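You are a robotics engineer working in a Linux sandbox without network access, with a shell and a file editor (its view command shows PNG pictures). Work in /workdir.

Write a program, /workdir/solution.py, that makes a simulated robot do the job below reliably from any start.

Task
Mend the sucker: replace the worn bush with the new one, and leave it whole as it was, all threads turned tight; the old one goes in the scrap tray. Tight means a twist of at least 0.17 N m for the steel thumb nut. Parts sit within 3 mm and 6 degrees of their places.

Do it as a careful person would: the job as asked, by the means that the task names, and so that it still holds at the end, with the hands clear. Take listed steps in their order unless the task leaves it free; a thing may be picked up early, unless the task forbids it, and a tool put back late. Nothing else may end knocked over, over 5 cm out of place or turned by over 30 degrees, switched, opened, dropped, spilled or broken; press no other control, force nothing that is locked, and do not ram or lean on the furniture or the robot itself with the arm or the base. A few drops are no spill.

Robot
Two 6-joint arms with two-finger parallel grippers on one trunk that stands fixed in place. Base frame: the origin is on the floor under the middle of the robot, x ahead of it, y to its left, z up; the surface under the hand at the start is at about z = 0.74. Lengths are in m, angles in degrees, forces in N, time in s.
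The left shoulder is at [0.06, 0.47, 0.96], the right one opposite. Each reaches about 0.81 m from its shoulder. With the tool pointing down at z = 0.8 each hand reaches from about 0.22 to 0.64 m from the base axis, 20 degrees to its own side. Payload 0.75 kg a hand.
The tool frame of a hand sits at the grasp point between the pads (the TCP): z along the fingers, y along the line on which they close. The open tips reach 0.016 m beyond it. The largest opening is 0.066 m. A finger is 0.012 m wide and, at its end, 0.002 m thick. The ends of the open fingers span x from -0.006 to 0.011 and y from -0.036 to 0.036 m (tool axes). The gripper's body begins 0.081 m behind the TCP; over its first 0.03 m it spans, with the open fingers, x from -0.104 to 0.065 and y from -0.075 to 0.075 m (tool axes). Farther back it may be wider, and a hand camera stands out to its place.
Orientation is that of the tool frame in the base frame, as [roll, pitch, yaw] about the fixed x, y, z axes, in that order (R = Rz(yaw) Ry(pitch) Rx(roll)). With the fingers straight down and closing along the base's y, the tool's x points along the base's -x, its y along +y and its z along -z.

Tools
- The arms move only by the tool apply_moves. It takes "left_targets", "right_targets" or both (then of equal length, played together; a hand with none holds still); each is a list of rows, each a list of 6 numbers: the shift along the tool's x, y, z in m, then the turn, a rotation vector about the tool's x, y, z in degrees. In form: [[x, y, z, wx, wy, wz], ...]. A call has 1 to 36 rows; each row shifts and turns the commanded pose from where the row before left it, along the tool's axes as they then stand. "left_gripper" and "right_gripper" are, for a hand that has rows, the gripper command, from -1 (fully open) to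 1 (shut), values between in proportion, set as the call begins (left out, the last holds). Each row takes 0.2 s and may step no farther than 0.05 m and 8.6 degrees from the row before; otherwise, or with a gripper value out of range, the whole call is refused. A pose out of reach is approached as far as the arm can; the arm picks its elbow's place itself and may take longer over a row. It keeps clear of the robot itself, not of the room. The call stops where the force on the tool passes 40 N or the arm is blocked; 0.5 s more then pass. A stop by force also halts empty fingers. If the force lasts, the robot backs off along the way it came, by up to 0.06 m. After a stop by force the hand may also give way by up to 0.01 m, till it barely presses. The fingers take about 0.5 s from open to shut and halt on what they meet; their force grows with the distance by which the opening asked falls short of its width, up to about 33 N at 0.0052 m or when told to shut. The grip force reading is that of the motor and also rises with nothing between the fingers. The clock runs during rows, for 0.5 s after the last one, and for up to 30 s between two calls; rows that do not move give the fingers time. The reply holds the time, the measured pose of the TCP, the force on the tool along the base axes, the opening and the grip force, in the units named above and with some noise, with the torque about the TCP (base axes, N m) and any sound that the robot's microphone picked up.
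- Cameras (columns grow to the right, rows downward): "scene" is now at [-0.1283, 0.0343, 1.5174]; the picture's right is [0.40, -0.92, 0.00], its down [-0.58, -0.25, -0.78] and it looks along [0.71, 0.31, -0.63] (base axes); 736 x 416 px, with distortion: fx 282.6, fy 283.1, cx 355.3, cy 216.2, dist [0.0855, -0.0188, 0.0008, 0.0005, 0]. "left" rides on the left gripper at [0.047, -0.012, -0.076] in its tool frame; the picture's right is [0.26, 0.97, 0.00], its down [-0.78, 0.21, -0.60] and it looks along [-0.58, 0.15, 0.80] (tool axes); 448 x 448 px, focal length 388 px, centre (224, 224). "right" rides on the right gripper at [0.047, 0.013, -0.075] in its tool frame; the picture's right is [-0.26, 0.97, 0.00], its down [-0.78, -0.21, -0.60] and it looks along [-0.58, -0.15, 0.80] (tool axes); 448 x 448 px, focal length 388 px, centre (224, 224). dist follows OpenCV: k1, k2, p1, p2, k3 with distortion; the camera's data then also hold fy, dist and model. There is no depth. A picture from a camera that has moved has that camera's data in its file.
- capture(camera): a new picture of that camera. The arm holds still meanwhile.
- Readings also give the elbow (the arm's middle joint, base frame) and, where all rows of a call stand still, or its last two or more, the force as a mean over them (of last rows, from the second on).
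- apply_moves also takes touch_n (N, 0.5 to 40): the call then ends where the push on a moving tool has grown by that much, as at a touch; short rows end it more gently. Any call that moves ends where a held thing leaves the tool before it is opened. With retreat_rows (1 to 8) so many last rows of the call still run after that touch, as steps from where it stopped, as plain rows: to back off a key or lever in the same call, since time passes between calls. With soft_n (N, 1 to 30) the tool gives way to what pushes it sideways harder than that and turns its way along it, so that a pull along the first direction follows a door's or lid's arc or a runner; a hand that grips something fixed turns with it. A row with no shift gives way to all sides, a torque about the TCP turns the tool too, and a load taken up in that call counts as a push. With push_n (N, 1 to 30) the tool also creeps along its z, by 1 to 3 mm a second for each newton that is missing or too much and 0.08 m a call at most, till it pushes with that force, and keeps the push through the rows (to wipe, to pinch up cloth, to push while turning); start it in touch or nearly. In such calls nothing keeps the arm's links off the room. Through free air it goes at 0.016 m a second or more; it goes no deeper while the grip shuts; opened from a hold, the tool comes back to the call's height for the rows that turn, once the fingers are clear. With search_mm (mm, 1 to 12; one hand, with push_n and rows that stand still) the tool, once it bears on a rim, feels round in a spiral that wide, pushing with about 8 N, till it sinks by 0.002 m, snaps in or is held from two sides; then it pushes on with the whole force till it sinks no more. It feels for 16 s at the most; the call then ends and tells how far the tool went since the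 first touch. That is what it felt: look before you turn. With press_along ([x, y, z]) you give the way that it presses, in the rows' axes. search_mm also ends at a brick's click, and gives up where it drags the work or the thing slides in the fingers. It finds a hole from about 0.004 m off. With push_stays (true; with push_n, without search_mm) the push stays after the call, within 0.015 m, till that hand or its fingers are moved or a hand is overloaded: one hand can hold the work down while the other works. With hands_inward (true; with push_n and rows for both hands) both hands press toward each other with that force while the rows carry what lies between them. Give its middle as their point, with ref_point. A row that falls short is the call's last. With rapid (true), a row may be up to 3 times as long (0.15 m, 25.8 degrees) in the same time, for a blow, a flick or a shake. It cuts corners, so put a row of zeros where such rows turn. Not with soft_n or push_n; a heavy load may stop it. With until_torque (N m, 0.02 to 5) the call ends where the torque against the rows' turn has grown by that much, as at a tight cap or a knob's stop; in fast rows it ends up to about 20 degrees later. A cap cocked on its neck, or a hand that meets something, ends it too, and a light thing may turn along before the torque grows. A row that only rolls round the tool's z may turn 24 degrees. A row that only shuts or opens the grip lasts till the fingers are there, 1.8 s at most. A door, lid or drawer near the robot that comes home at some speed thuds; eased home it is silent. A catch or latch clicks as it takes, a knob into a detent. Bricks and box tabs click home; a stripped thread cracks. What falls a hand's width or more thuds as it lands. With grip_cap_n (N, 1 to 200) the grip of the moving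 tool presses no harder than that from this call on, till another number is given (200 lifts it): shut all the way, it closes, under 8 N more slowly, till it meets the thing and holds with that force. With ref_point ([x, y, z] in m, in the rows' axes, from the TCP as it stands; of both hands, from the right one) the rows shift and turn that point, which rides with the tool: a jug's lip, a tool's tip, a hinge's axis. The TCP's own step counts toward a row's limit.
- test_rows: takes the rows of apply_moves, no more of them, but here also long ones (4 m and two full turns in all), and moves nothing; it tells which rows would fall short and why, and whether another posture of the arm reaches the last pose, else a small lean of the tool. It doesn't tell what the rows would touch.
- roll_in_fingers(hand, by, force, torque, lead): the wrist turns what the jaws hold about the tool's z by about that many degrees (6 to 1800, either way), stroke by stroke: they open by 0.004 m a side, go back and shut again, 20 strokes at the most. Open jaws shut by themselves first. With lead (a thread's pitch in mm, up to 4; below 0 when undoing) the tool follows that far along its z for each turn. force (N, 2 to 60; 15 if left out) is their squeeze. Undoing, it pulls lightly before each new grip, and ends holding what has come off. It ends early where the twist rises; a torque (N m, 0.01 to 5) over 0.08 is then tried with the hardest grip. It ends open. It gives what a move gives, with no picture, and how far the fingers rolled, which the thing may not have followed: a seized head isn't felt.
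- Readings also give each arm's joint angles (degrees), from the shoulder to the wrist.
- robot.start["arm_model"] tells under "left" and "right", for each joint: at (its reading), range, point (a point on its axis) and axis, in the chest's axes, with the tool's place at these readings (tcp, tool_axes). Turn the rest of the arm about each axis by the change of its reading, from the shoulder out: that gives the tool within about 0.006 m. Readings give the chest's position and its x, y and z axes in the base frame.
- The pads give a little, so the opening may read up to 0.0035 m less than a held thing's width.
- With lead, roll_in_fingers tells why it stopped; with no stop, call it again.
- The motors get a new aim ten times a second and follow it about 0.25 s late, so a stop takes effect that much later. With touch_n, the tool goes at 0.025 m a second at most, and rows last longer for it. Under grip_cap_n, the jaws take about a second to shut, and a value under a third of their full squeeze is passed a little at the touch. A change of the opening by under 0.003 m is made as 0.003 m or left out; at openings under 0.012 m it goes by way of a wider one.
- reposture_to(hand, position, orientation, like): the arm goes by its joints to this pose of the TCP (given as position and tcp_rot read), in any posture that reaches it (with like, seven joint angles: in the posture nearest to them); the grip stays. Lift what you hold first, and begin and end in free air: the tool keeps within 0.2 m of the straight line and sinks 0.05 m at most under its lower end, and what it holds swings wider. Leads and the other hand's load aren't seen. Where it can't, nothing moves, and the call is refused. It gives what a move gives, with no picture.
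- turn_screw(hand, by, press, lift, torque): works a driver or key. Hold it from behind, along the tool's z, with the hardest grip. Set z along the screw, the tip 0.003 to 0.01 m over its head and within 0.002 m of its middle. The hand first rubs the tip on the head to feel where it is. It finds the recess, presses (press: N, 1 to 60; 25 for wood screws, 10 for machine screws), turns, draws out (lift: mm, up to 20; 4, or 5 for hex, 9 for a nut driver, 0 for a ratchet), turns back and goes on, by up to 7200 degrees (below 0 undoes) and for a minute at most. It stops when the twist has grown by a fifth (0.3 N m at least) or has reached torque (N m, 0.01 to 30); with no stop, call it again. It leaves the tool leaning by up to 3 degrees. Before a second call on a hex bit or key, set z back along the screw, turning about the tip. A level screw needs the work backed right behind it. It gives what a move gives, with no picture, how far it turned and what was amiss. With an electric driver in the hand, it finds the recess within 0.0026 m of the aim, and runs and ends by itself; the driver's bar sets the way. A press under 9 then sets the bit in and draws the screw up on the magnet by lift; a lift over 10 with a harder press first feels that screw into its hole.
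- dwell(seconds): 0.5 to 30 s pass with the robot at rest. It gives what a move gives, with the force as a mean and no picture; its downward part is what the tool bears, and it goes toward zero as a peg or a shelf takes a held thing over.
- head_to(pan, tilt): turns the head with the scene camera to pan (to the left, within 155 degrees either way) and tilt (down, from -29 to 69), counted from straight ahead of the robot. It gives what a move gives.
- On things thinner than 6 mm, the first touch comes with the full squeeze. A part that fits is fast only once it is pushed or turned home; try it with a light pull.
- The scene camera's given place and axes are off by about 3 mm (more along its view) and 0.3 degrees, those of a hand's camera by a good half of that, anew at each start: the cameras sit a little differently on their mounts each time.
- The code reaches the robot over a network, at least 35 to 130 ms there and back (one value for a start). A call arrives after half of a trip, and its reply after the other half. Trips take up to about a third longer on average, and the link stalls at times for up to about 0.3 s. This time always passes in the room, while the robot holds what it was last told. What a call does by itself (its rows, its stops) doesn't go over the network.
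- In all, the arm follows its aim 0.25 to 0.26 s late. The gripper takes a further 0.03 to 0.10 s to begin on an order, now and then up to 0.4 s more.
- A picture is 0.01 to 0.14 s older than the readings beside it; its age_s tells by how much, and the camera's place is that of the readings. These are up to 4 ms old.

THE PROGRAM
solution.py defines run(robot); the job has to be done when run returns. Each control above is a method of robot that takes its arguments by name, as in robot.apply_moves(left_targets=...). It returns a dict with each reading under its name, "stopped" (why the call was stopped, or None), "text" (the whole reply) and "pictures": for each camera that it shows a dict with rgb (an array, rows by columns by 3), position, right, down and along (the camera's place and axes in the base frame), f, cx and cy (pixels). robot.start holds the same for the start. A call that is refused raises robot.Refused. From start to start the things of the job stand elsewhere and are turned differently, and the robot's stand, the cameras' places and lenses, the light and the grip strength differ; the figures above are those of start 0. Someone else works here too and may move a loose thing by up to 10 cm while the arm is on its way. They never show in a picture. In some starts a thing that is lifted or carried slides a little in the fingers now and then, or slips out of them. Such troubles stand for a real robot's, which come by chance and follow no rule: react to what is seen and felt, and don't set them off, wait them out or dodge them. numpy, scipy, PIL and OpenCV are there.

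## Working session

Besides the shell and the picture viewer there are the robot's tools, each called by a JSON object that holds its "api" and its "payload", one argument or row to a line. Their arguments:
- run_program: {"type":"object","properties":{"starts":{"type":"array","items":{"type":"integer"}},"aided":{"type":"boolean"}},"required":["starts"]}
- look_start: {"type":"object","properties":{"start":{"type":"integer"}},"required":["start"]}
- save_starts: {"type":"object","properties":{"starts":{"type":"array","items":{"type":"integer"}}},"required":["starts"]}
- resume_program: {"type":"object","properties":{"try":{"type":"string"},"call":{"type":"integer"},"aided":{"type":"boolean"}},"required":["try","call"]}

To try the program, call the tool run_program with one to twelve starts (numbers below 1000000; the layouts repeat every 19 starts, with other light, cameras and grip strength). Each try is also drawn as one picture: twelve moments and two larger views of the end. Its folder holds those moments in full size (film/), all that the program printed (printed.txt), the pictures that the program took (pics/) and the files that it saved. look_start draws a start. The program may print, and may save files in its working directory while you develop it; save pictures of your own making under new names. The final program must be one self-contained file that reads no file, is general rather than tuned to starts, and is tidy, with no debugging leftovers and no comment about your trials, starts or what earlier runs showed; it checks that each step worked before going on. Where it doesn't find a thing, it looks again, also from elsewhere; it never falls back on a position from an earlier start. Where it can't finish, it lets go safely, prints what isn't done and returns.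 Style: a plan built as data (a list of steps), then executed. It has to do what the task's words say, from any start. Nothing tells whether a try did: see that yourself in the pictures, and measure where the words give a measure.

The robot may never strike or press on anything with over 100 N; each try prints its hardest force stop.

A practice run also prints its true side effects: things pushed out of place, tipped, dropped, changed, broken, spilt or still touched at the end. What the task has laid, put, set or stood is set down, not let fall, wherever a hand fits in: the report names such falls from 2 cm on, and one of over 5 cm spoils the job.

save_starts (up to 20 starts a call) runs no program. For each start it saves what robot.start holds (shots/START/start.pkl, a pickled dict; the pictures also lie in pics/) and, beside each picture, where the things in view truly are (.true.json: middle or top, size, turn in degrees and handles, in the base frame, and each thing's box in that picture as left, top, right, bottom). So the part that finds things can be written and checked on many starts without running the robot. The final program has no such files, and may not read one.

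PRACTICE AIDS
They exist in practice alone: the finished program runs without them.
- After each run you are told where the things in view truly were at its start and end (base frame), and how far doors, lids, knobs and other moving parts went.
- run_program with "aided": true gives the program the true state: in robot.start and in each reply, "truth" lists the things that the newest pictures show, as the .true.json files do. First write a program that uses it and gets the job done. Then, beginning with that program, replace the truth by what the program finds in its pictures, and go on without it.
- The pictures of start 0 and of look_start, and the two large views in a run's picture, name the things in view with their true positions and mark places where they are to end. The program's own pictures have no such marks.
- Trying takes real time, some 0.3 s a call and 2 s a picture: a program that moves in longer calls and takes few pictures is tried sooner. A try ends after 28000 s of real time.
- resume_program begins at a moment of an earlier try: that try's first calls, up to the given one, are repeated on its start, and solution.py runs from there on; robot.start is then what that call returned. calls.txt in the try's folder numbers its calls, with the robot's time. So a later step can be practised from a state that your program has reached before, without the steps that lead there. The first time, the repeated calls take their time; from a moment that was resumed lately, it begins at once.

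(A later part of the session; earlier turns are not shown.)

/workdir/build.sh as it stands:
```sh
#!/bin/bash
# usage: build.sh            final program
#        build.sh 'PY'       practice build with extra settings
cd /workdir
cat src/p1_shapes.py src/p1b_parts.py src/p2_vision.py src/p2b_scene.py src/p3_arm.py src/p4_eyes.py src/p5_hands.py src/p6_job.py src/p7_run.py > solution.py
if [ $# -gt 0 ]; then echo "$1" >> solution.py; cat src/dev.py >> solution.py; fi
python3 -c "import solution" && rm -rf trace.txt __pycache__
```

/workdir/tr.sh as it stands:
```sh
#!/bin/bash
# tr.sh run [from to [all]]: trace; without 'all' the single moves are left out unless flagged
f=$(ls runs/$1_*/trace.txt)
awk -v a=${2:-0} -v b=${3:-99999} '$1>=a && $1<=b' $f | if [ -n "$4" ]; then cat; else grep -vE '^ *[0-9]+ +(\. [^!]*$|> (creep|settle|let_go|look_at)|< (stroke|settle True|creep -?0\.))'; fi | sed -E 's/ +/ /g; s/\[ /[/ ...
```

```bash
cd /workdir && ./tr.sh 020 415 600 all
```

```text
 415 == 9 @call 415 clock 563.3
 415 ##### put_on new bush
 415 > carry_to_pin new bush
 415 < stance (0.05,-24.61,0)
 415 > reach_for new bush 
 415 < stance (0.00,-36.66,0)
 416 . pads [-131. -112.1 52.2] hd -36 lag [-0.4 -1. -0.1 0.1 -0.1 -0.1] eff -5.8 w 48.9 g 0 F [2. -2. 5.] Tz 0.08 
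 417 < sight 0.85/262 corr [-0.4 0.3 -0. ] [-0.1 0.1 -0. ]
 417 < locate new bush True 0.82/231 foot [-136.4 -113.5 0.1] mid [-136.6 -113.6] tilt 0.6 | true [-136. -113.] foot 0 tilt 0
 418 . pads [-132.4 -111.4 25.6] hd -36 lag [-0.6 -1. -0.5 0.2 0.1 -0.4] eff -5.0 w 48.9 g 0 F [1. -2. 5.] Tz 0.1 
 419 < sight 0.83/129 corr [-0.2 0.2 0.1] [-0. -0. 0.]
 419 < locate new bush True 0.75/232 foot [-136.1 -113.5 -0.1] mid [-136.4 -113.5] tilt 1.0 | true [-136. -113.] foot 0 tilt 0
 419 > creep @[-134.5 -113.2 29.9] force=3 near=1
 420 . pads [-135.6 -111.7 21.1] hd -36 lag [-0.6 -0.8 -0.3 0.2 -0.1 -0.4] eff -2.9 w 48.9 g 0 F [-1. 2. 2.] Tz 0.05 
 421 . pads [-136.8 -112.3 18.5] hd -36 lag [-0.6 -0.9 -0.2 0.1 0.3 -0.3] eff -4.2 w 48.9 g 0 F [-1. 2. 4.] Tz 0.09 
 421 < creep 0.67
 421 > settle @[-134.5 -113.2 29.9] level=1.00
 422 . pads [-135.6 -112.9 18. ] hd -36 lag [-0.6 -0.9 -0.1 0.2 0.2 -0.3] eff -3.7 w 48.9 g 0 F [-2. 2. 5.] Tz 0.05 
 423 . pads [-135.6 -112.8 18. ] hd -36 lag [-0.6 -0.9 0. 0.2 0.3 -0.3] eff -4.2 w 48.9 g 0 F [-3. 3. 4.] Tz 0.03 
 424 . pads [-135.7 -112.9 16.5] hd -37 lag [-0.6 -0.6 -0. 0.2 0.3 -0.4] eff -0.6 w 48.9 g 0 F [-6. 5. 5.] Tz 0.03 
 425 . pads [-135.7 -113. 16.5] hd -37 lag [-0.5 -0.6 -0. 0.2 0.6 -0.4] eff -0.5 w 48.9 g 0 F [-6. 5. 5.] Tz 0.06 
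 426 . pads [-132.6 -112.9 16.4] hd -36 lag [-0.4 -0.6 0. -0. -0.1 0.1] eff -0.6 w 48.9 g 0 F [0. 1. 2.] Tz 0.1 
 427 . pads [-133.1 -113.8 16.4] hd -37 lag [-0.4 -0.6 0. 0.2 -0.3 -0.6] eff -0.6 w 48.9 g 0 F [-3. 2. 1.] Tz -0.09 
 428 . pads [-133.1 -113.8 16.4] hd -37 lag [-0.4 -0.6 0. 0.2 -0.6 -0.7] eff -0.6 w 48.9 g 0 F [1. -1. -1.] Tz -0.07 
 429 . pads [-135.8 -114.3 16.3] hd -37 lag [-0.3 -0.6 0. 0.2 -0.1 -0.3] eff -0.5 w 48.9 g 0 F [-4. 2. 1.] Tz -0.01 
 430 . pads [-135.8 -113.8 16.3] hd -37 lag [-0.3 -0.6 0. 0.3 0.1 -0.2] eff -0.5 w 48.9 g 0 F [-6. 5. 1.] Tz 0.07 
 431 . pads [-135.8 -113.8 16.3] hd -37 lag [-0.3 -0.6 -0. 0.3 0.5 -0.8] eff -0.1 w 48.9 g 0 F [-4. 2. 4.] Tz 0.0 
 432 . pads [-133.2 -113. 16.4] hd -37 lag [-0.4 -0.6 0. 0.1 0. -0.2] eff -0.4 w 48.9 g 0 F [-1. -1. 1.] Tz 0.1 
 433 . pads [-133.1 -112.5 16.5] hd -37 lag [-0.4 -0.7 0.1 -0. -0.3 -0. ] eff -0.9 w 48.9 g 0 F [-1. 1. 0.] Tz 0.07 
 433 < settle False
 434 . pads [-133.7 -113. 16.4] hd -37 lag [-0.3 -0.6 0. -0. -0.1 0. ] eff -0.6 w 33.2 g 33 F [-1. 1. -0.] Tz 0.06 
 435 . pads [-134. -111.4 16.4] hd -37 lag [-0.3 0. -0.1 0. 0.1 -0.4] eff 8.5 w 33.2 g 33 F [-2. 0. -4.] Tz -0.08 
 436 . foot [-138.1 -112.7 21.2] hd -37 lag [-0.3 0.5 0.3 -0.1 -0.5 -0.5] eff 14.6 w 33.2 g 33 F [2. -2. -10.] Tz -0.07 
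 437 < see_held new bush 0.71/198 moved [-0.9 0.2 0.2] [-0.1 -0.6 0. ] foot [-138.9 -112.7 21.3] tilt 0.7 | true [-139. -113.] foot 21 tilt 0
 437 < sight 0.84/110 corr [-0.1 -0. -0.1] [0. 0. 0.]
 437 < stance (0.05,-24.61,0)
 438 . foot [3.5 -1.3 125.6] hd -25 lag [0.1 -0.4 -0.7 0.1 0.3 -0.5] eff 2.0 w 32.7 g 32 F [2. -1. 5.] Tz -0.02 
 438 > thread_on new bush 6
 439 < see_held new bush 0.69/197 moved [-0. -0. -0.2] [-0.3 1.1 -0. ] foot [3.3 -1.3 126. ] tilt 1.3 | true [4. -1.] foot 125 tilt 1
 439 < sight 0.83/245 corr [0.2 0.1 0.6] [-0.1 0.1 -0.1]
 439 < locate piston True 0.80/146 foot [-0. -0.4 19.1] mid [-0.6 0.9] tilt 1.7 | true [0. 1.] foot 16 tilt 2
 439 > creep @[2. 3.1 142.6] [3.54 0.06 28.53] force=3 near=1
 440 . foot [-1.8 -1.5 117. ] hd -25 lag [0.2 0.2 -0.5 0.2 0.2 -0.1] eff 7.1 w 32.7 g 32 F [9. -4. 2.] Tz 0.08 
 441 . foot [-2.2 0.3 111.4] hd -25 lag [0.1 0.5 -0.5 0.3 0. -0.1] eff 10.4 w 32.7 g 32 F [11. -6. -1.] Tz 0.06 
 441 < creep -2.67
 442 < see_held new bush 0.70/197 moved [-0. -0. 0.] [0. 0.1 -0. ] foot [-2.2 0.3 111.5] tilt 1.2 | true [-1. 0.] foot 110 tilt 1
 442 < sight 0.82/249 corr [0.1 0. 0.1] [-0. 0.1 0. ]
 442 < locate piston True 0.67/81 foot [0.2 -0.2 15.9] mid [-0.5 0.8] tilt 1.5 | true [0. 1.] foot 16 tilt 2
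 442 > settle @[1.9 2.7 137.4] [3.6 0.06 28.5 ] level=0.40
 443 . foot [-2.7 1.4 111.4] hd -25 lag [-0. 0.5 -0.4 0.6 0.3 -0.2] eff 10.2 w 32.7 g 32 F [4. -2. -2.] Tz 0.04 
 444 . foot [-1.6 2.1 111.4] hd -24 lag [0. 0.5 -0.5 0.5 0.3 -0.1] eff 10.3 w 32.7 g 33 F [3. -2. -2.] Tz 0.1 
 445 . foot [-1.5 2.2 111.4] hd -25 lag [0. 0.5 -0.5 0.4 0.4 -0.2] eff 10.5 w 32.7 g 32 F [-3. 1. -2.] Tz 0.05 
 446 . foot [-1.5 2.2 111.4] hd -25 lag [0. 0.5 -0.5 0.2 0.4 -0.2] eff 10.5 w 32.7 g 32 F [-3. 2. -2.] Tz 0.05 
 447 . foot [-1.5 2.2 111.4] hd -25 lag [0. 0.5 -0.5 0.1 0.4 -0.2] eff 10.5 w 32.7 g 32 F [2. -2. -2.] Tz 0.04 
 448 . foot [-1.5 2. 111.4] hd -24 lag [0. 0.5 -0.5 -0. 0.4 -0. ] eff 10.5 w 32.7 g 31 F [0. 0. -1.] Tz -0.08 
 448 < settle True
 448 > creep @[1.9 2.7 131.4] [3.6 0.06 28.5 ] force=2 stride=2 wiggle=4
 449 . foot [-4.3 -0.3 103.2] hd -28 lag [-0.2 -0.6 -0.4 -0.1 -0.2 0.1] eff -0.1 w 32.7 g 31 F [3. -2. 4.] Tz 0.02 
 450 . foot [-4.2 -0.7 101.1] hd -24 lag [-0.2 -0.3 -0.5 -0. -0.2 -0.5] eff 2.5 w 32.7 g 32 F [-3. 2. 2.] Tz -0.05 
 450 < creep -1.73
 451 < see_held new bush 0.70/197 moved [-0. 0. 0.1] [0.2 0.1 -0. ] foot [-4.4 -0.8 101.2] tilt 1.5 | true [-4. -1.] foot 100 tilt 1
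 451 < sight 0.78/283 corr [-0.1 0. -0.1] [-0. 0.1 -0. ]
 451 < locate piston True 0.63/59 foot [0.2 0.1 19. ] mid [-1.6 0.1] tilt 2.2 | true [-1. 1.] foot 16 tilt 2
 451 > push_home new bush
 451 > creep @[3.2 0.9 65. ] [3.67 0.14 28.41] force=6.50 wiggle=8
 452 . foot [-5.2 -0.5 94.7] hd -31 lag [-0.5 -0.4 -0.7 0.3 0.3 0. ] eff 1.5 w 32.7 g 32 F [4. -1. 4.] Tz 0.05 
 453 . foot [-3.4 -0.9 90. ] hd -16 lag [-0.4 -0.5 -0.3 0.3 -0. -0.2] eff 1.2 w 32.7 g 31 F [4. -0. 2.] Tz 0.04 
 454 . foot [-2.2 -0.4 85.9] hd -32 lag [-0.3 -0.4 -0.3 0.2 0.1 0. ] eff 2.0 w 32.7 g 32 F [-4. 2. 2.] Tz 0.03 
 455 . foot [-0.2 0.7 85.1] hd -17 lag [-0.4 -0.5 -0.5 -0. 0.2 -0.4] eff 0.7 w 32.7 g 32 F [1. -0. 6.] Tz 0.0 
 456 . foot [-0.9 0.1 79.5] hd -32 lag [-0.4 -0.2 -0.8 -0.1 0.2 0.4] eff 4.1 w 32.7 g 32 F [-4. 2. 1.] Tz -0.03 
 457 . foot [0.1 0. 76.7] hd -17 lag [-0.5 -0.1 -0.9 0. 0.3 -0.7] eff 4.3 w 32.7 g 32 F [3. -1. 4.] Tz -0.06 
 458 . foot [0. -0.6 74.1] hd -32 lag [-0.4 -0.2 -0.8 0. 0.2 0.1] eff 3.3 w 32.7 g 32 F [-0. 0. 3.] Tz 0.07 
 459 . foot [-0.6 -1. 69.9] hd -17 lag [-0.4 -0.4 -0.3 0. -0.4 -0.6] eff 1.9 w 32.7 g 31 F [6. -2. 1.] Tz -0.03 
 460 . foot [-1.6 -0.6 66.6] hd -32 lag [-0.4 -0.4 -0.2 0. -0.2 0.2] eff 1.8 w 32.7 g 32 F [-8. 5. 0.] Tz 0.0 
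 461 . foot [-1.7 -1.4 63.6] hd -17 lag [-0.4 -0.4 -0.2 0.1 0.2 -0.7] eff 2.0 w 32.7 g 32 F [-4. 2. 3.] Tz -0.02 
 462 . foot [-1. -1. 60.1] hd -32 lag [-0.4 -0.3 -0.3 0.3 0.3 0. ] eff 2.8 w 32.7 g 32 F [-5. 2. 4.] Tz 0.06 
 463 . foot [0.8 -0.3 58.1] hd -17 lag [-0.3 -0.5 -0.1 0.1 -0.1 -0.2] eff 1.0 w 32.7 g 32 F [3. -1. 4.] Tz 0.05 
 464 . foot [-0.4 -1. 53.9] hd -32 lag [-0.2 -0.4 -0.2 0.2 -0. 0.2] eff 2.3 w 32.7 g 32 F [-9. 5. 2.] Tz 0.05 
 465 . foot [0.2 -1. 51.6] hd -17 lag [-0.2 -0.3 -0.4 0.1 0.3 -0.4] eff 2.4 w 32.7 g 31 F [-3. 2. 2.] Tz -0.06 
 466 . foot [0.1 0.1 47.7] hd -32 lag [-0.2 -0.4 -0.1 -0. -0.4 0.2] eff 1.4 w 32.7 g 32 F [-4. 1. 3.] Tz 0.03 
 467 . foot [-0.7 -0.1 45.8] hd -18 lag [-0.3 -0.6 0. 0.1 -0.2 -1.2] eff -0.2 w 32.7 g 32 F [-7. 4. 3.] Tz -0.1 
 468 . foot [-0.7 -0.6 42.4] hd -32 lag [-0.3 -0.5 -0.2 0.3 -0. 0.1] eff 0.6 w 32.7 g 32 F [-5. 3. 3.] Tz 0.06 
 469 . foot [0.4 -0.1 39.7] hd -18 lag [-0.2 -0.5 -0.3 -0.1 -0. -1.7] eff 0.7 w 32.7 g 32 F [-3. 2. 4.] Tz -0.17 
 470 . foot [0.5 -0. 39.1] hd -31 lag [-0.1 -0.7 -0.4 0.1 0.3 1. ] eff -0.6 w 32.1 g 29 F [-1. 1. 8.] Tz 0.12 
 471 . foot [-0.3 -0.1 39. ] hd -18 lag [-0.3 -0.8 -0.8 0.2 0.6 -1.3] eff -2.0 w 31.9 g 29 F [-5. 3. 9.] Tz -0.19 
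 472 . foot [0.9 0.5 38.9] hd -28 lag [-0.4 -1.1 -1. 0.3 0.4 3.2] eff -4.2 w 32.1 g 30 F [4. -4. 12.] Tz 0.49 
 473 . foot [-0.4 0.1 38.9] hd -16 lag [-0.5 -1.4 -1. 0.2 0.5 -1.5] eff -7.0 w 31.9 g 29 F [-4. 3. 16.] Tz -0.13 
 474 . foot [1.2 0.4 38.9] hd -28 lag [-0.6 -1.6 -1.2 0.3 0.2 3.1] eff -9.2 w 31.9 g 29 F [4. -2. 18.] Tz 0.54 
 475 . foot [-0.4 0.2 38.9] hd -17 lag [-0.6 -2. -1.2 0.1 0.3 -2.3] eff -12.5 w 31.9 g 28 F [-4. 3. 21.] Tz -0.25 
 476 . foot [1.1 0.7 38.9] hd -27 lag [-0.6 -2. -1.2 0.3 -0.1 3.1] eff -12.4 w 31.9 g 29 F [4. -3. 20.] Tz 0.58 
 477 . foot [-0.2 0.4 38.9] hd -16 lag [-0.7 -2. -1.1 0.1 0.1 -2. ] eff -12.9 w 31.9 g 29 F [3. 0. 20.] Tz -0.14 
 478 . foot [0.7 0.5 38.9] hd -20 lag [-0.6 -2. -1. 0.2 -0.2 1.3] eff -13.1 w 31.9 g 30 F [-0. 1. 19.] Tz 0.27 
 478 < creep 2.38
 479 < see_held new bush 0.68/148 moved [0.2 -0. -0.3] [0.1 -0.6 0. ] foot [1.2 -0.1 38.1] tilt 1.0 | true [1. 0.] foot 38 tilt 0
 479 < sight 0.61/283 corr [-0.4 -0.5 -0.5] [-0.2 0.3 0. ]
 479 > let_go 81.00
 480 . foot [1.1 -0.1 38.1] hd -21 lag [-0. 0.1 -0.1 0. 0.1 -0.2] eff 6.0 w 31.9 g 29 F [9. -4. 4.] Tz -0.09 
 481 . pads [5.8 -1.4 55.2] hd -20 lag [0.3 0. -0.1 0.2 -0.1 0.1] eff 5.6 w 48.9 g 0 F [7. -4. 1.] Tz 0.05 
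 482 . pads [1.5 -0.9 123.5] hd -21 lag [0. 1. 0.7 0.1 -0.6 0.1] eff 14.8 w 48.9 g 0 F [0. -0. -7.] Tz -0.04 
 483 < sight 0.69/339 corr [0.1 0.4 0.5] [0.1 -0.2 -0.1]
 483 < locate new bush True 0.87/189 foot [0.6 0. 38.7] mid [0.4 0. ] tilt 1.1 | true [1. 0.] foot 38 tilt 0
 483 == 10 @call 483 clock 630.1
 483 ##### put_on plate
 483 > carry_to_pin plate
 483 < stance (0.95,-44.61,0)
 483 > reach_for plate 
 483 < stance (0.01,-52.79,0)
 484 . pads [-9.4 -223.7 40.3] hd -53 lag [-0.1 -0.7 -0.4 -0.3 0.3 0.2] eff -0.8 w 52.9 g 0 F [1. -2. 5.] Tz 0.11 
 485 < sight 0.00/0 LOOSE corr [0. 0. 0.] [0. 0. 0.]
 485 < locate plate True 0.79/172 foot [-15.3 -223.8 2.1] mid [-15.3 -223.8] tilt 0.2 | true [-15. -224.] foot 0 tilt 0
 486 . pads [-12.7 -222.8 13.4] hd -52 lag [-0.2 -0.6 -0.2 -0.3 0. 0.2] eff -0.2 w 52.9 g 0 F [1. -1. 5.] Tz 0.08 
 487 < sight 0.00/0 LOOSE corr [0. 0. 0.] [0. 0. 0.]
 487 < locate plate True 0.76/177 foot [-15. -223.8 1.8] mid [-15. -223.8] tilt 0.3 | true [-15. -224.] foot 0 tilt 0
 487 > creep @[-12.6 -224.1 19.3] force=3 near=1
 488 . pads [-13. -223.1 10. ] hd -52 lag [-0.3 -0.6 -0.2 -0.3 0.1 0.4] eff 0.1 w 52.9 g 0 F [0. -0. 4.] Tz 0.08 
 489 . pads [-13.8 -223. 6.9] hd -53 lag [-0.3 -0.6 -0.1 -0.3 0.1 0.3] eff 0.3 w 52.9 g 0 F [-0. 1. 5.] Tz -0.06 
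 489 < creep -0.38
 489 > settle @[-12.6 -224.1 19.3] level=1.00
 490 . pads [-13.8 -223.2 6.2] hd -52 lag [-0.3 -0.5 -0.1 -0.4 0.4 0.3] eff 1.2 w 52.9 g 0 F [-1. 2. 4.] Tz -0.07 
 491 . pads [-11.4 -224.3 6.2] hd -52 lag [-0.3 -0.5 -0.1 -0.3 -0.1 0.3] eff 1.1 w 52.9 g 0 F [2. -2. 2.] Tz -0.07 
 492 . pads [-10.9 -224.4 6.1] hd -52 lag [-0.3 -0.5 0. -0.4 -0.6 0.3] eff 0.9 w 52.9 g 0 F [4. -4. 3.] Tz -0.01 
 493 . pads [-12.3 -224.2 5.9] hd -53 lag [-0.3 -0.5 0. -0.3 -0.5 -0. ] eff 1.2 w 52.9 g 0 F [-1. 1. 2.] Tz 0.0 
 493 < settle True
 494 . pads [-12.4 -224.3 5.9] hd -53 lag [-0.3 -0.5 0. -0.3 -0.5 -0. ] eff 1.1 w 37.0 g 33 F [2. -2. 2.] Tz -0.04 
 495 . pads [-12. -224. 5.9] hd -53 lag [0. -0. 0. -0.1 -0.1 0.1] eff 5.9 w 37.0 g 33 F [6. -8. 1.] Tz 0.05 
 496 . foot [-17.6 -222.6 16.7] hd -53 lag [-0.1 1.2 0.2 -0.2 -0.7 0.1] eff 17.7 w 37.0 g 33 F [5. -5. -9.] Tz -0.02 
 497 < see_held plate 0.77/161 moved [0.3 0.1 -0.1] [-0.4 0.3 -0.1] foot [-17.3 -222.6 16.5] tilt 0.8 | true [-17. -223.] foot 14 tilt 1
 497 < sight 0.00/0 LOOSE corr [0. 0. 0.] [0. 0. 0.]
 497 < stance (0.95,-44.61,0)
 498 . foot [2. -0.4 127.9] hd -44 lag [-0.2 -0.6 -0. 0.3 -0.3 -0. ] eff -0.3 w 37.0 g 33 F [2. -0. 4.] Tz -0.01 
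 498 > thread_on plate 6
 499 < see_held plate 0.81/163 moved [0.2 0. -0.2] [0.2 -0.1 -0. ] foot [1.9 -0.2 127.6] tilt 0.6 | true [2. -1.] foot 126 tilt 0
 499 < sight 0.74/113 corr [-0. 0.3 -0. ] [0.1 0. 0. ]
 499 > creep @[2.5 -0.2 97.1] [2.55 0.1 16.5 ] force=3 near=1
 500 . foot [0.9 0.7 123.8] hd -45 lag [-0.2 -0.4 -0.2 0.2 -0.2 0. ] eff 1.5 w 37.0 g 33 F [1. -1. 3.] Tz 0.05 
 501 . foot [0.2 0.6 121.3] hd -45 lag [-0.3 -0.5 -0.1 0.2 -0.3 -0.1] eff 0.7 w 37.0 g 33 F [2. -0. 5.] Tz 0.06 
 502 . foot [0.5 -0.7 118. ] hd -45 lag [-0.2 -0.6 -0.1 0.1 -0.4 -0.1] eff 0.5 w 37.0 g 33 F [2. -1. 5.] Tz 0.03 
 503 . foot [0.9 -0.6 114. ] hd -45 lag [-0.1 -0.4 -0.1 0.1 -0.5 -0. ] eff 1.8 w 37.0 g 33 F [2. -1. 4.] Tz 0.05 
 504 . foot [0.3 -1. 111.2] hd -45 lag [-0. -0.5 0. 0.1 -0.6 0. ] eff 0.7 w 37.0 g 33 F [2. -2. 4.] Tz 0.07 
 505 . foot [0.4 -0.8 108.2] hd -45 lag [0. -0.5 -0.1 0. -0.5 -0. ] eff 1.1 w 37.0 g 33 F [2. 0. 4.] Tz 0.03 
 506 . foot [0.3 -1. 106.4] hd -45 lag [0.1 -0.7 -0. 0.1 -0.5 -0. ] eff -0.5 w 37.0 g 33 F [4. -2. 4.] Tz 0.04 
 507 . foot [-1.1 -1.5 101.2] hd -45 lag [0.1 -0.4 -0.1 0. -0.3 -0.1] eff 2.0 w 37.0 g 33 F [-3. 1. 2.] Tz 0.01 
 508 . foot [0.5 -1. 99.2] hd -45 lag [0.1 -0.4 -0.3 0.1 -0.1 -0.2] eff 2.1 w 37.0 g 33 F [2. -2. 4.] Tz 0.01 
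 509 . foot [-0.2 -1.2 96.1] hd -44 lag [0.2 -0.4 -0.3 0.1 -0.2 -0. ] eff 1.5 w 37.0 g 33 F [2. -1. 4.] Tz 0.01 
 510 . foot [-0.2 -1.1 92.9] hd -44 lag [0.2 -0.4 -0.3 0.1 -0.1 0. ] eff 1.7 w 37.0 g 33 F [2. -2. 4.] Tz 0.03 
 511 . foot [-0. -1.2 89.6] hd -45 lag [0.3 -0.4 -0.3 0.1 -0. -0. ] eff 2.0 w 37.0 g 33 F [2. -2. 4.] Tz 0.06 
 512 . foot [-0.3 -0.4 87.2] hd -44 lag [0.2 -0.3 -0.5 0.1 0.4 -0.1] eff 2.3 w 37.0 g 33 F [1. -1. 3.] Tz 0.08 
 513 . foot [0.1 -0.2 84.6] hd -44 lag [0.2 -0.3 -0.7 0.1 0.5 -0. ] eff 2.6 w 37.0 g 33 F [2. -2. 4.] Tz 0.03 
 514 . foot [-0. 0.1 82.1] hd -44 lag [0.2 -0.4 -0.7 0.1 0.5 -0. ] eff 2.0 w 37.0 g 34 F [2. -2. 4.] Tz 0.05 
 515 . foot [-0.2 -0.2 79.8] hd -44 lag [0.2 -0.4 -0.6 0.1 0.3 0. ] eff 2.3 w 37.0 g 33 F [2. -2. 4.] Tz 0.04 
 515 < creep -0.84
 516 < see_held plate 0.69/183 moved [-0.6 -0.3 -3.6] [-1.1 0.8 0.2] foot [-0.8 -0.6 76.2] tilt 1.5 | true [1. -1.] foot 74 tilt 0
 516 < sight 0.98/36 LOOSE corr [0. 0. 0.] [0. 0. 0.]
 516 > settle @[2.9 -0.2 98.7] [3.21 -0.29 20.07] level=0.40
 517 . foot [-0.5 -0. 74.8] hd -44 lag [0.1 -0.4 -0.3 0.3 -0.1 -0.2] eff 2.3 w 37.0 g 33 F [3. -3. 3.] Tz 0.01 
 518 . foot [-0.6 0. 74.8] hd -44 lag [0.1 -0.4 -0.3 0.3 0.1 -0.2] eff 2.2 w 37.0 g 33 F [1. -1. 3.] Tz -0.04 
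 519 . foot [-0.6 0. 74.8] hd -44 lag [0.1 -0.4 -0.3 0.3 0.2 -0.2] eff 2.2 w 37.0 g 33 F [0. -1. 3.] Tz -0.01 
 520 . foot [-1.1 0.2 71.8] hd -44 lag [0.1 -0.3 0.3 0.2 -0.6 -0.2] eff 2.4 w 37.0 g 33 F [6. -5. 2.] Tz 0.1 
 521 . foot [-1.1 0.2 71.6] hd -44 lag [0.1 -0.3 0.3 0.1 -0.4 -0.2] eff 2.6 w 37.0 g 33 F [-7. 3. 1.] Tz 0.03 
 522 . foot [-1.1 0.2 71.6] hd -44 lag [0.1 -0.3 0.3 0. -0.2 -0.2] eff 2.6 w 37.0 g 33 F [-7. 3. 0.] Tz 0.05 
 523 . foot [-1.1 -0.2 71.5] hd -44 lag [0.1 -0.3 0.3 -0. 0. -0.2] eff 2.6 w 37.0 g 33 F [-14. 8. -1.] Tz -0.06 
 524 . foot [0.1 0.3 71.5] hd -44 lag [0.1 -0.2 0.1 -0.1 0.2 0.1] eff 3.6 w 37.0 g 34 F [-5. 2. 3.] Tz -0.06 
 524 < settle True
 524 > creep @[2.9 -0.2 92.7] [3.21 -0.29 20.07] force=2 stride=2 wiggle=1.50
 525 . foot [0.2 0.3 71.4] hd -45 lag [0. 1.1 0.3 0.6 0.5 1.2] eff 15.3 w 37.0 g 32 F [6. -4. -4.] Tz 0.25 
 526 . foot [0.2 0.6 71.4] hd -45 lag [0. 1.6 0.2 0.7 0.9 -0.7] eff 20.3 w 37.0 g 33 F [6. -4. -6.] Tz 0.01 
 527 . foot [0.2 0.6 71.4] hd -45 lag [0.1 1.8 -0.2 0.5 1. 1.6] eff 22.1 w 37.0 g 33 F [11. -7. -5.] Tz 0.27 
 528 . foot [0.2 0.6 71.4] hd -45 lag [0.1 1.5 -0.1 0.4 0.9 -1.4] eff 19.6 w 37.0 g 33 F [10. -7. -4.] Tz -0.1 
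 529 . foot [0.2 0.6 71.3] hd -45 lag [0. 1.5 -0. 0.4 0.7 0.1] eff 19.2 w 37.0 g 32 F [11. -7. -2.] Tz 0.05 
 529 < creep 1.25
 530 < see_held plate 0.75/154 moved [0.4 0.3 -1. ] [0.7 -0.4 -0.2] foot [0.7 0.9 70.3] tilt 0.8 | true [1. 0.] foot 69 tilt 1
 530 < sight 0.86/64 LOOSE corr [0. 0. 0.] [0. 0. 0.]
 530 > push_home plate
 530 > creep @[2.6 -0.3 80.1] [2.79 0.04 21.09] force=3.00 wiggle=1.50
 531 . foot [-1. -0.3 64. ] hd -45 lag [-0.2 -0.9 -0.5 -0.2 -0.5 0.4] eff -2.8 w 37.0 g 33 F [5. -2. 5.] Tz 0.08 
 532 . foot [-1.1 -0.6 61. ] hd -44 lag [-0.3 -1.2 -0.1 0.2 -0.9 -1.8] eff -5.3 w 37.0 g 33 F [-6. 3. 6.] Tz -0.22 
 533 . foot [-1. -0.4 60.9] hd -44 lag [-0.4 -1.6 0.4 0.3 -0.9 0.7] eff -9.6 w 37.0 g 33 F [-10. 7. 10.] Tz 0.18 
 534 . foot [-1.1 -0.4 60.9] hd -44 lag [-0.3 -1.4 0.2 0.1 -0.6 -1.9] eff -7.7 w 37.0 g 33 F [-10. 7. 9.] Tz -0.22 
 535 . foot [-1. -0.4 60.8] hd -44 lag [-0.3 -1.4 -0.2 0. 0. 0.5] eff -7.1 w 37.0 g 33 F [-12. 8. 11.] Tz 0.06 
 536 . foot [-0.8 -0.4 60.9] hd -44 lag [-0.3 -1.6 -0.4 -0.1 0.2 -1.4] eff -8.9 w 37.0 g 33 F [0. -0. 16.] Tz -0.07 
 537 . foot [-0.4 -0.4 61. ] hd -45 lag [-0.4 -1.6 -0.4 0.2 0.1 0.9] eff -8.8 w 37.0 g 33 F [-3. 2. 15.] Tz 0.19 
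 538 . foot [-0.3 -0.1 60.6] hd -44 lag [-0.4 -1.6 -0.3 0.1 -0. -1.6] eff -8.8 w 37.0 g 33 F [0. -0. 16.] Tz -0.11 
 539 . foot [-0.3 -0. 60.6] hd -44 lag [-0.4 -1.5 -0.5 0.1 0.2 1.2] eff -8.4 w 37.0 g 33 F [-11. 7. 15.] Tz 0.19 
 540 . foot [-0.1 0. 60.4] hd -44 lag [-0.4 -1.6 -0.3 0. -0.1 -1.3] eff -9.6 w 37.0 g 33 F [5. -2. 16.] Tz -0.09 
 541 . foot [-0.1 0. 60.4] hd -44 lag [-0.4 -1.6 -0.3 0. -0.1 0.2] eff -9.6 w 37.0 g 33 F [-8. 4. 14.] Tz 0.11 
 541 < creep 1.42
 542 < see_held plate 0.77/143 moved [0.1 0. 0.3] [-0.3 -0.1 -0.3] foot [0. 0. 60.7] tilt 0.5 | true [1. -1.] foot 60 tilt 0
 542 < sight 0.73/86 LOOSE corr [0. 0. 0.] [0. 0. 0.]
 542 > let_go 58.50
 543 . foot [0.9 0.2 60.7] hd -44 lag [-0. 0. -0.1 0.1 -0.2 -0. ] eff 5.8 w 37.0 g 33 F [9. -5. 5.] Tz 0.06 
 544 . pads [3.7 0.4 69.6] hd -44 lag [-0. -0. -0. -0. -0.3 0. ] eff 5.5 w 53.2 g 0 F [2. -1. 1.] Tz 0.07 
 545 . pads [0.4 -1.4 115.1] hd -44 lag [0. 1.1 0.6 -0.1 -0.7 0.1] eff 16.1 w 53.2 g 0 F [1. -1. -8.] Tz -0.05 
 546 < sight 0.78/157 corr [-0.4 0.1 0.7] [-0.1 0.1 -0. ]
 546 < locate plate True 0.80/195 foot [0.1 -0.4 62.1] mid [0.1 -0.4] tilt 1.3 | true [1. 0.] foot 60 tilt 0
 546 == end @call 546 clock 685.5
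```

View /workdir/runs/020_start0/film.png

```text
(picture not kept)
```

```bash
cd /workdir && ./build.sh 'UPTO=12;RESUME=("020","end",11)'
```

```text
(no output)
```

{"api": "resume_program", "payload": {
  "try": "020_start0",
  "call": 546,
  "aided": true
}}

```text
start 0: the program ran to its end; ended at 921 s after 187 calls; force stops 0; side effects: none; picture: runs/021_start0/film.png
truly, at the start (base frame, m): sucker piston middle [0.509, 0.255, 0.802], turned -45.0 degrees; new bush middle [0.333, 0.271, 0.755], turned 20.0 degrees; blue cover plate middle [0.509, 0.255, 0.804], turned -45.0 degrees; white spacer ring middle [0.509, 0.255, 0.832], turned -45.0 degrees; steel thumb nut middle [0.477, 0.286, 0.814], turned -45.0 degrees; steel thumb nut middle [0.541, 0.223, 0.814], turned -45.0 degrees; red sucker cup middle [0.509, 0.255, 0.847], turned -45.0 degrees; worn bush middle [0.509, 0.255, 0.793], turned -45.0 degrees; scrap tray top [0.516, -0.134, 0.744], turned -56.0 degrees; scrap tray middle [0.516, -0.134, 0.752], turned -56.0 degrees
truly, at the end (base frame, m): sucker piston middle [0.509, 0.255, 0.803], turned -35.0 degrees; new bush middle [0.509, 0.255, 0.793], turned 37.0 degrees; blue cover plate middle [0.508, 0.255, 0.804], turned -45.0 degrees; white spacer ring middle [0.471, 0.373, 0.746], turned -32.0 degrees; steel thumb nut middle [0.393, 0.206, 0.746], turned -175.0 degrees; steel thumb nut middle [0.541, 0.223, 0.814], turned 50.0 degrees; red sucker cup middle [0.398, 0.347, 0.748], turned -39.0 degrees; worn bush middle [0.52, -0.126, 0.759], turned -105.0 degrees; scrap tray top [0.516, -0.134, 0.744], turned -56.0 degrees; leaflet middle [0.749, 0.534, 0.873], turned -44.0 degrees; scrap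 tray middle [0.516, -0.134, 0.752], turned -56.0 degrees
11 screw_on ('second nut',) @546; 
calls 733 pictures 16 real 201 clock 920.9
```

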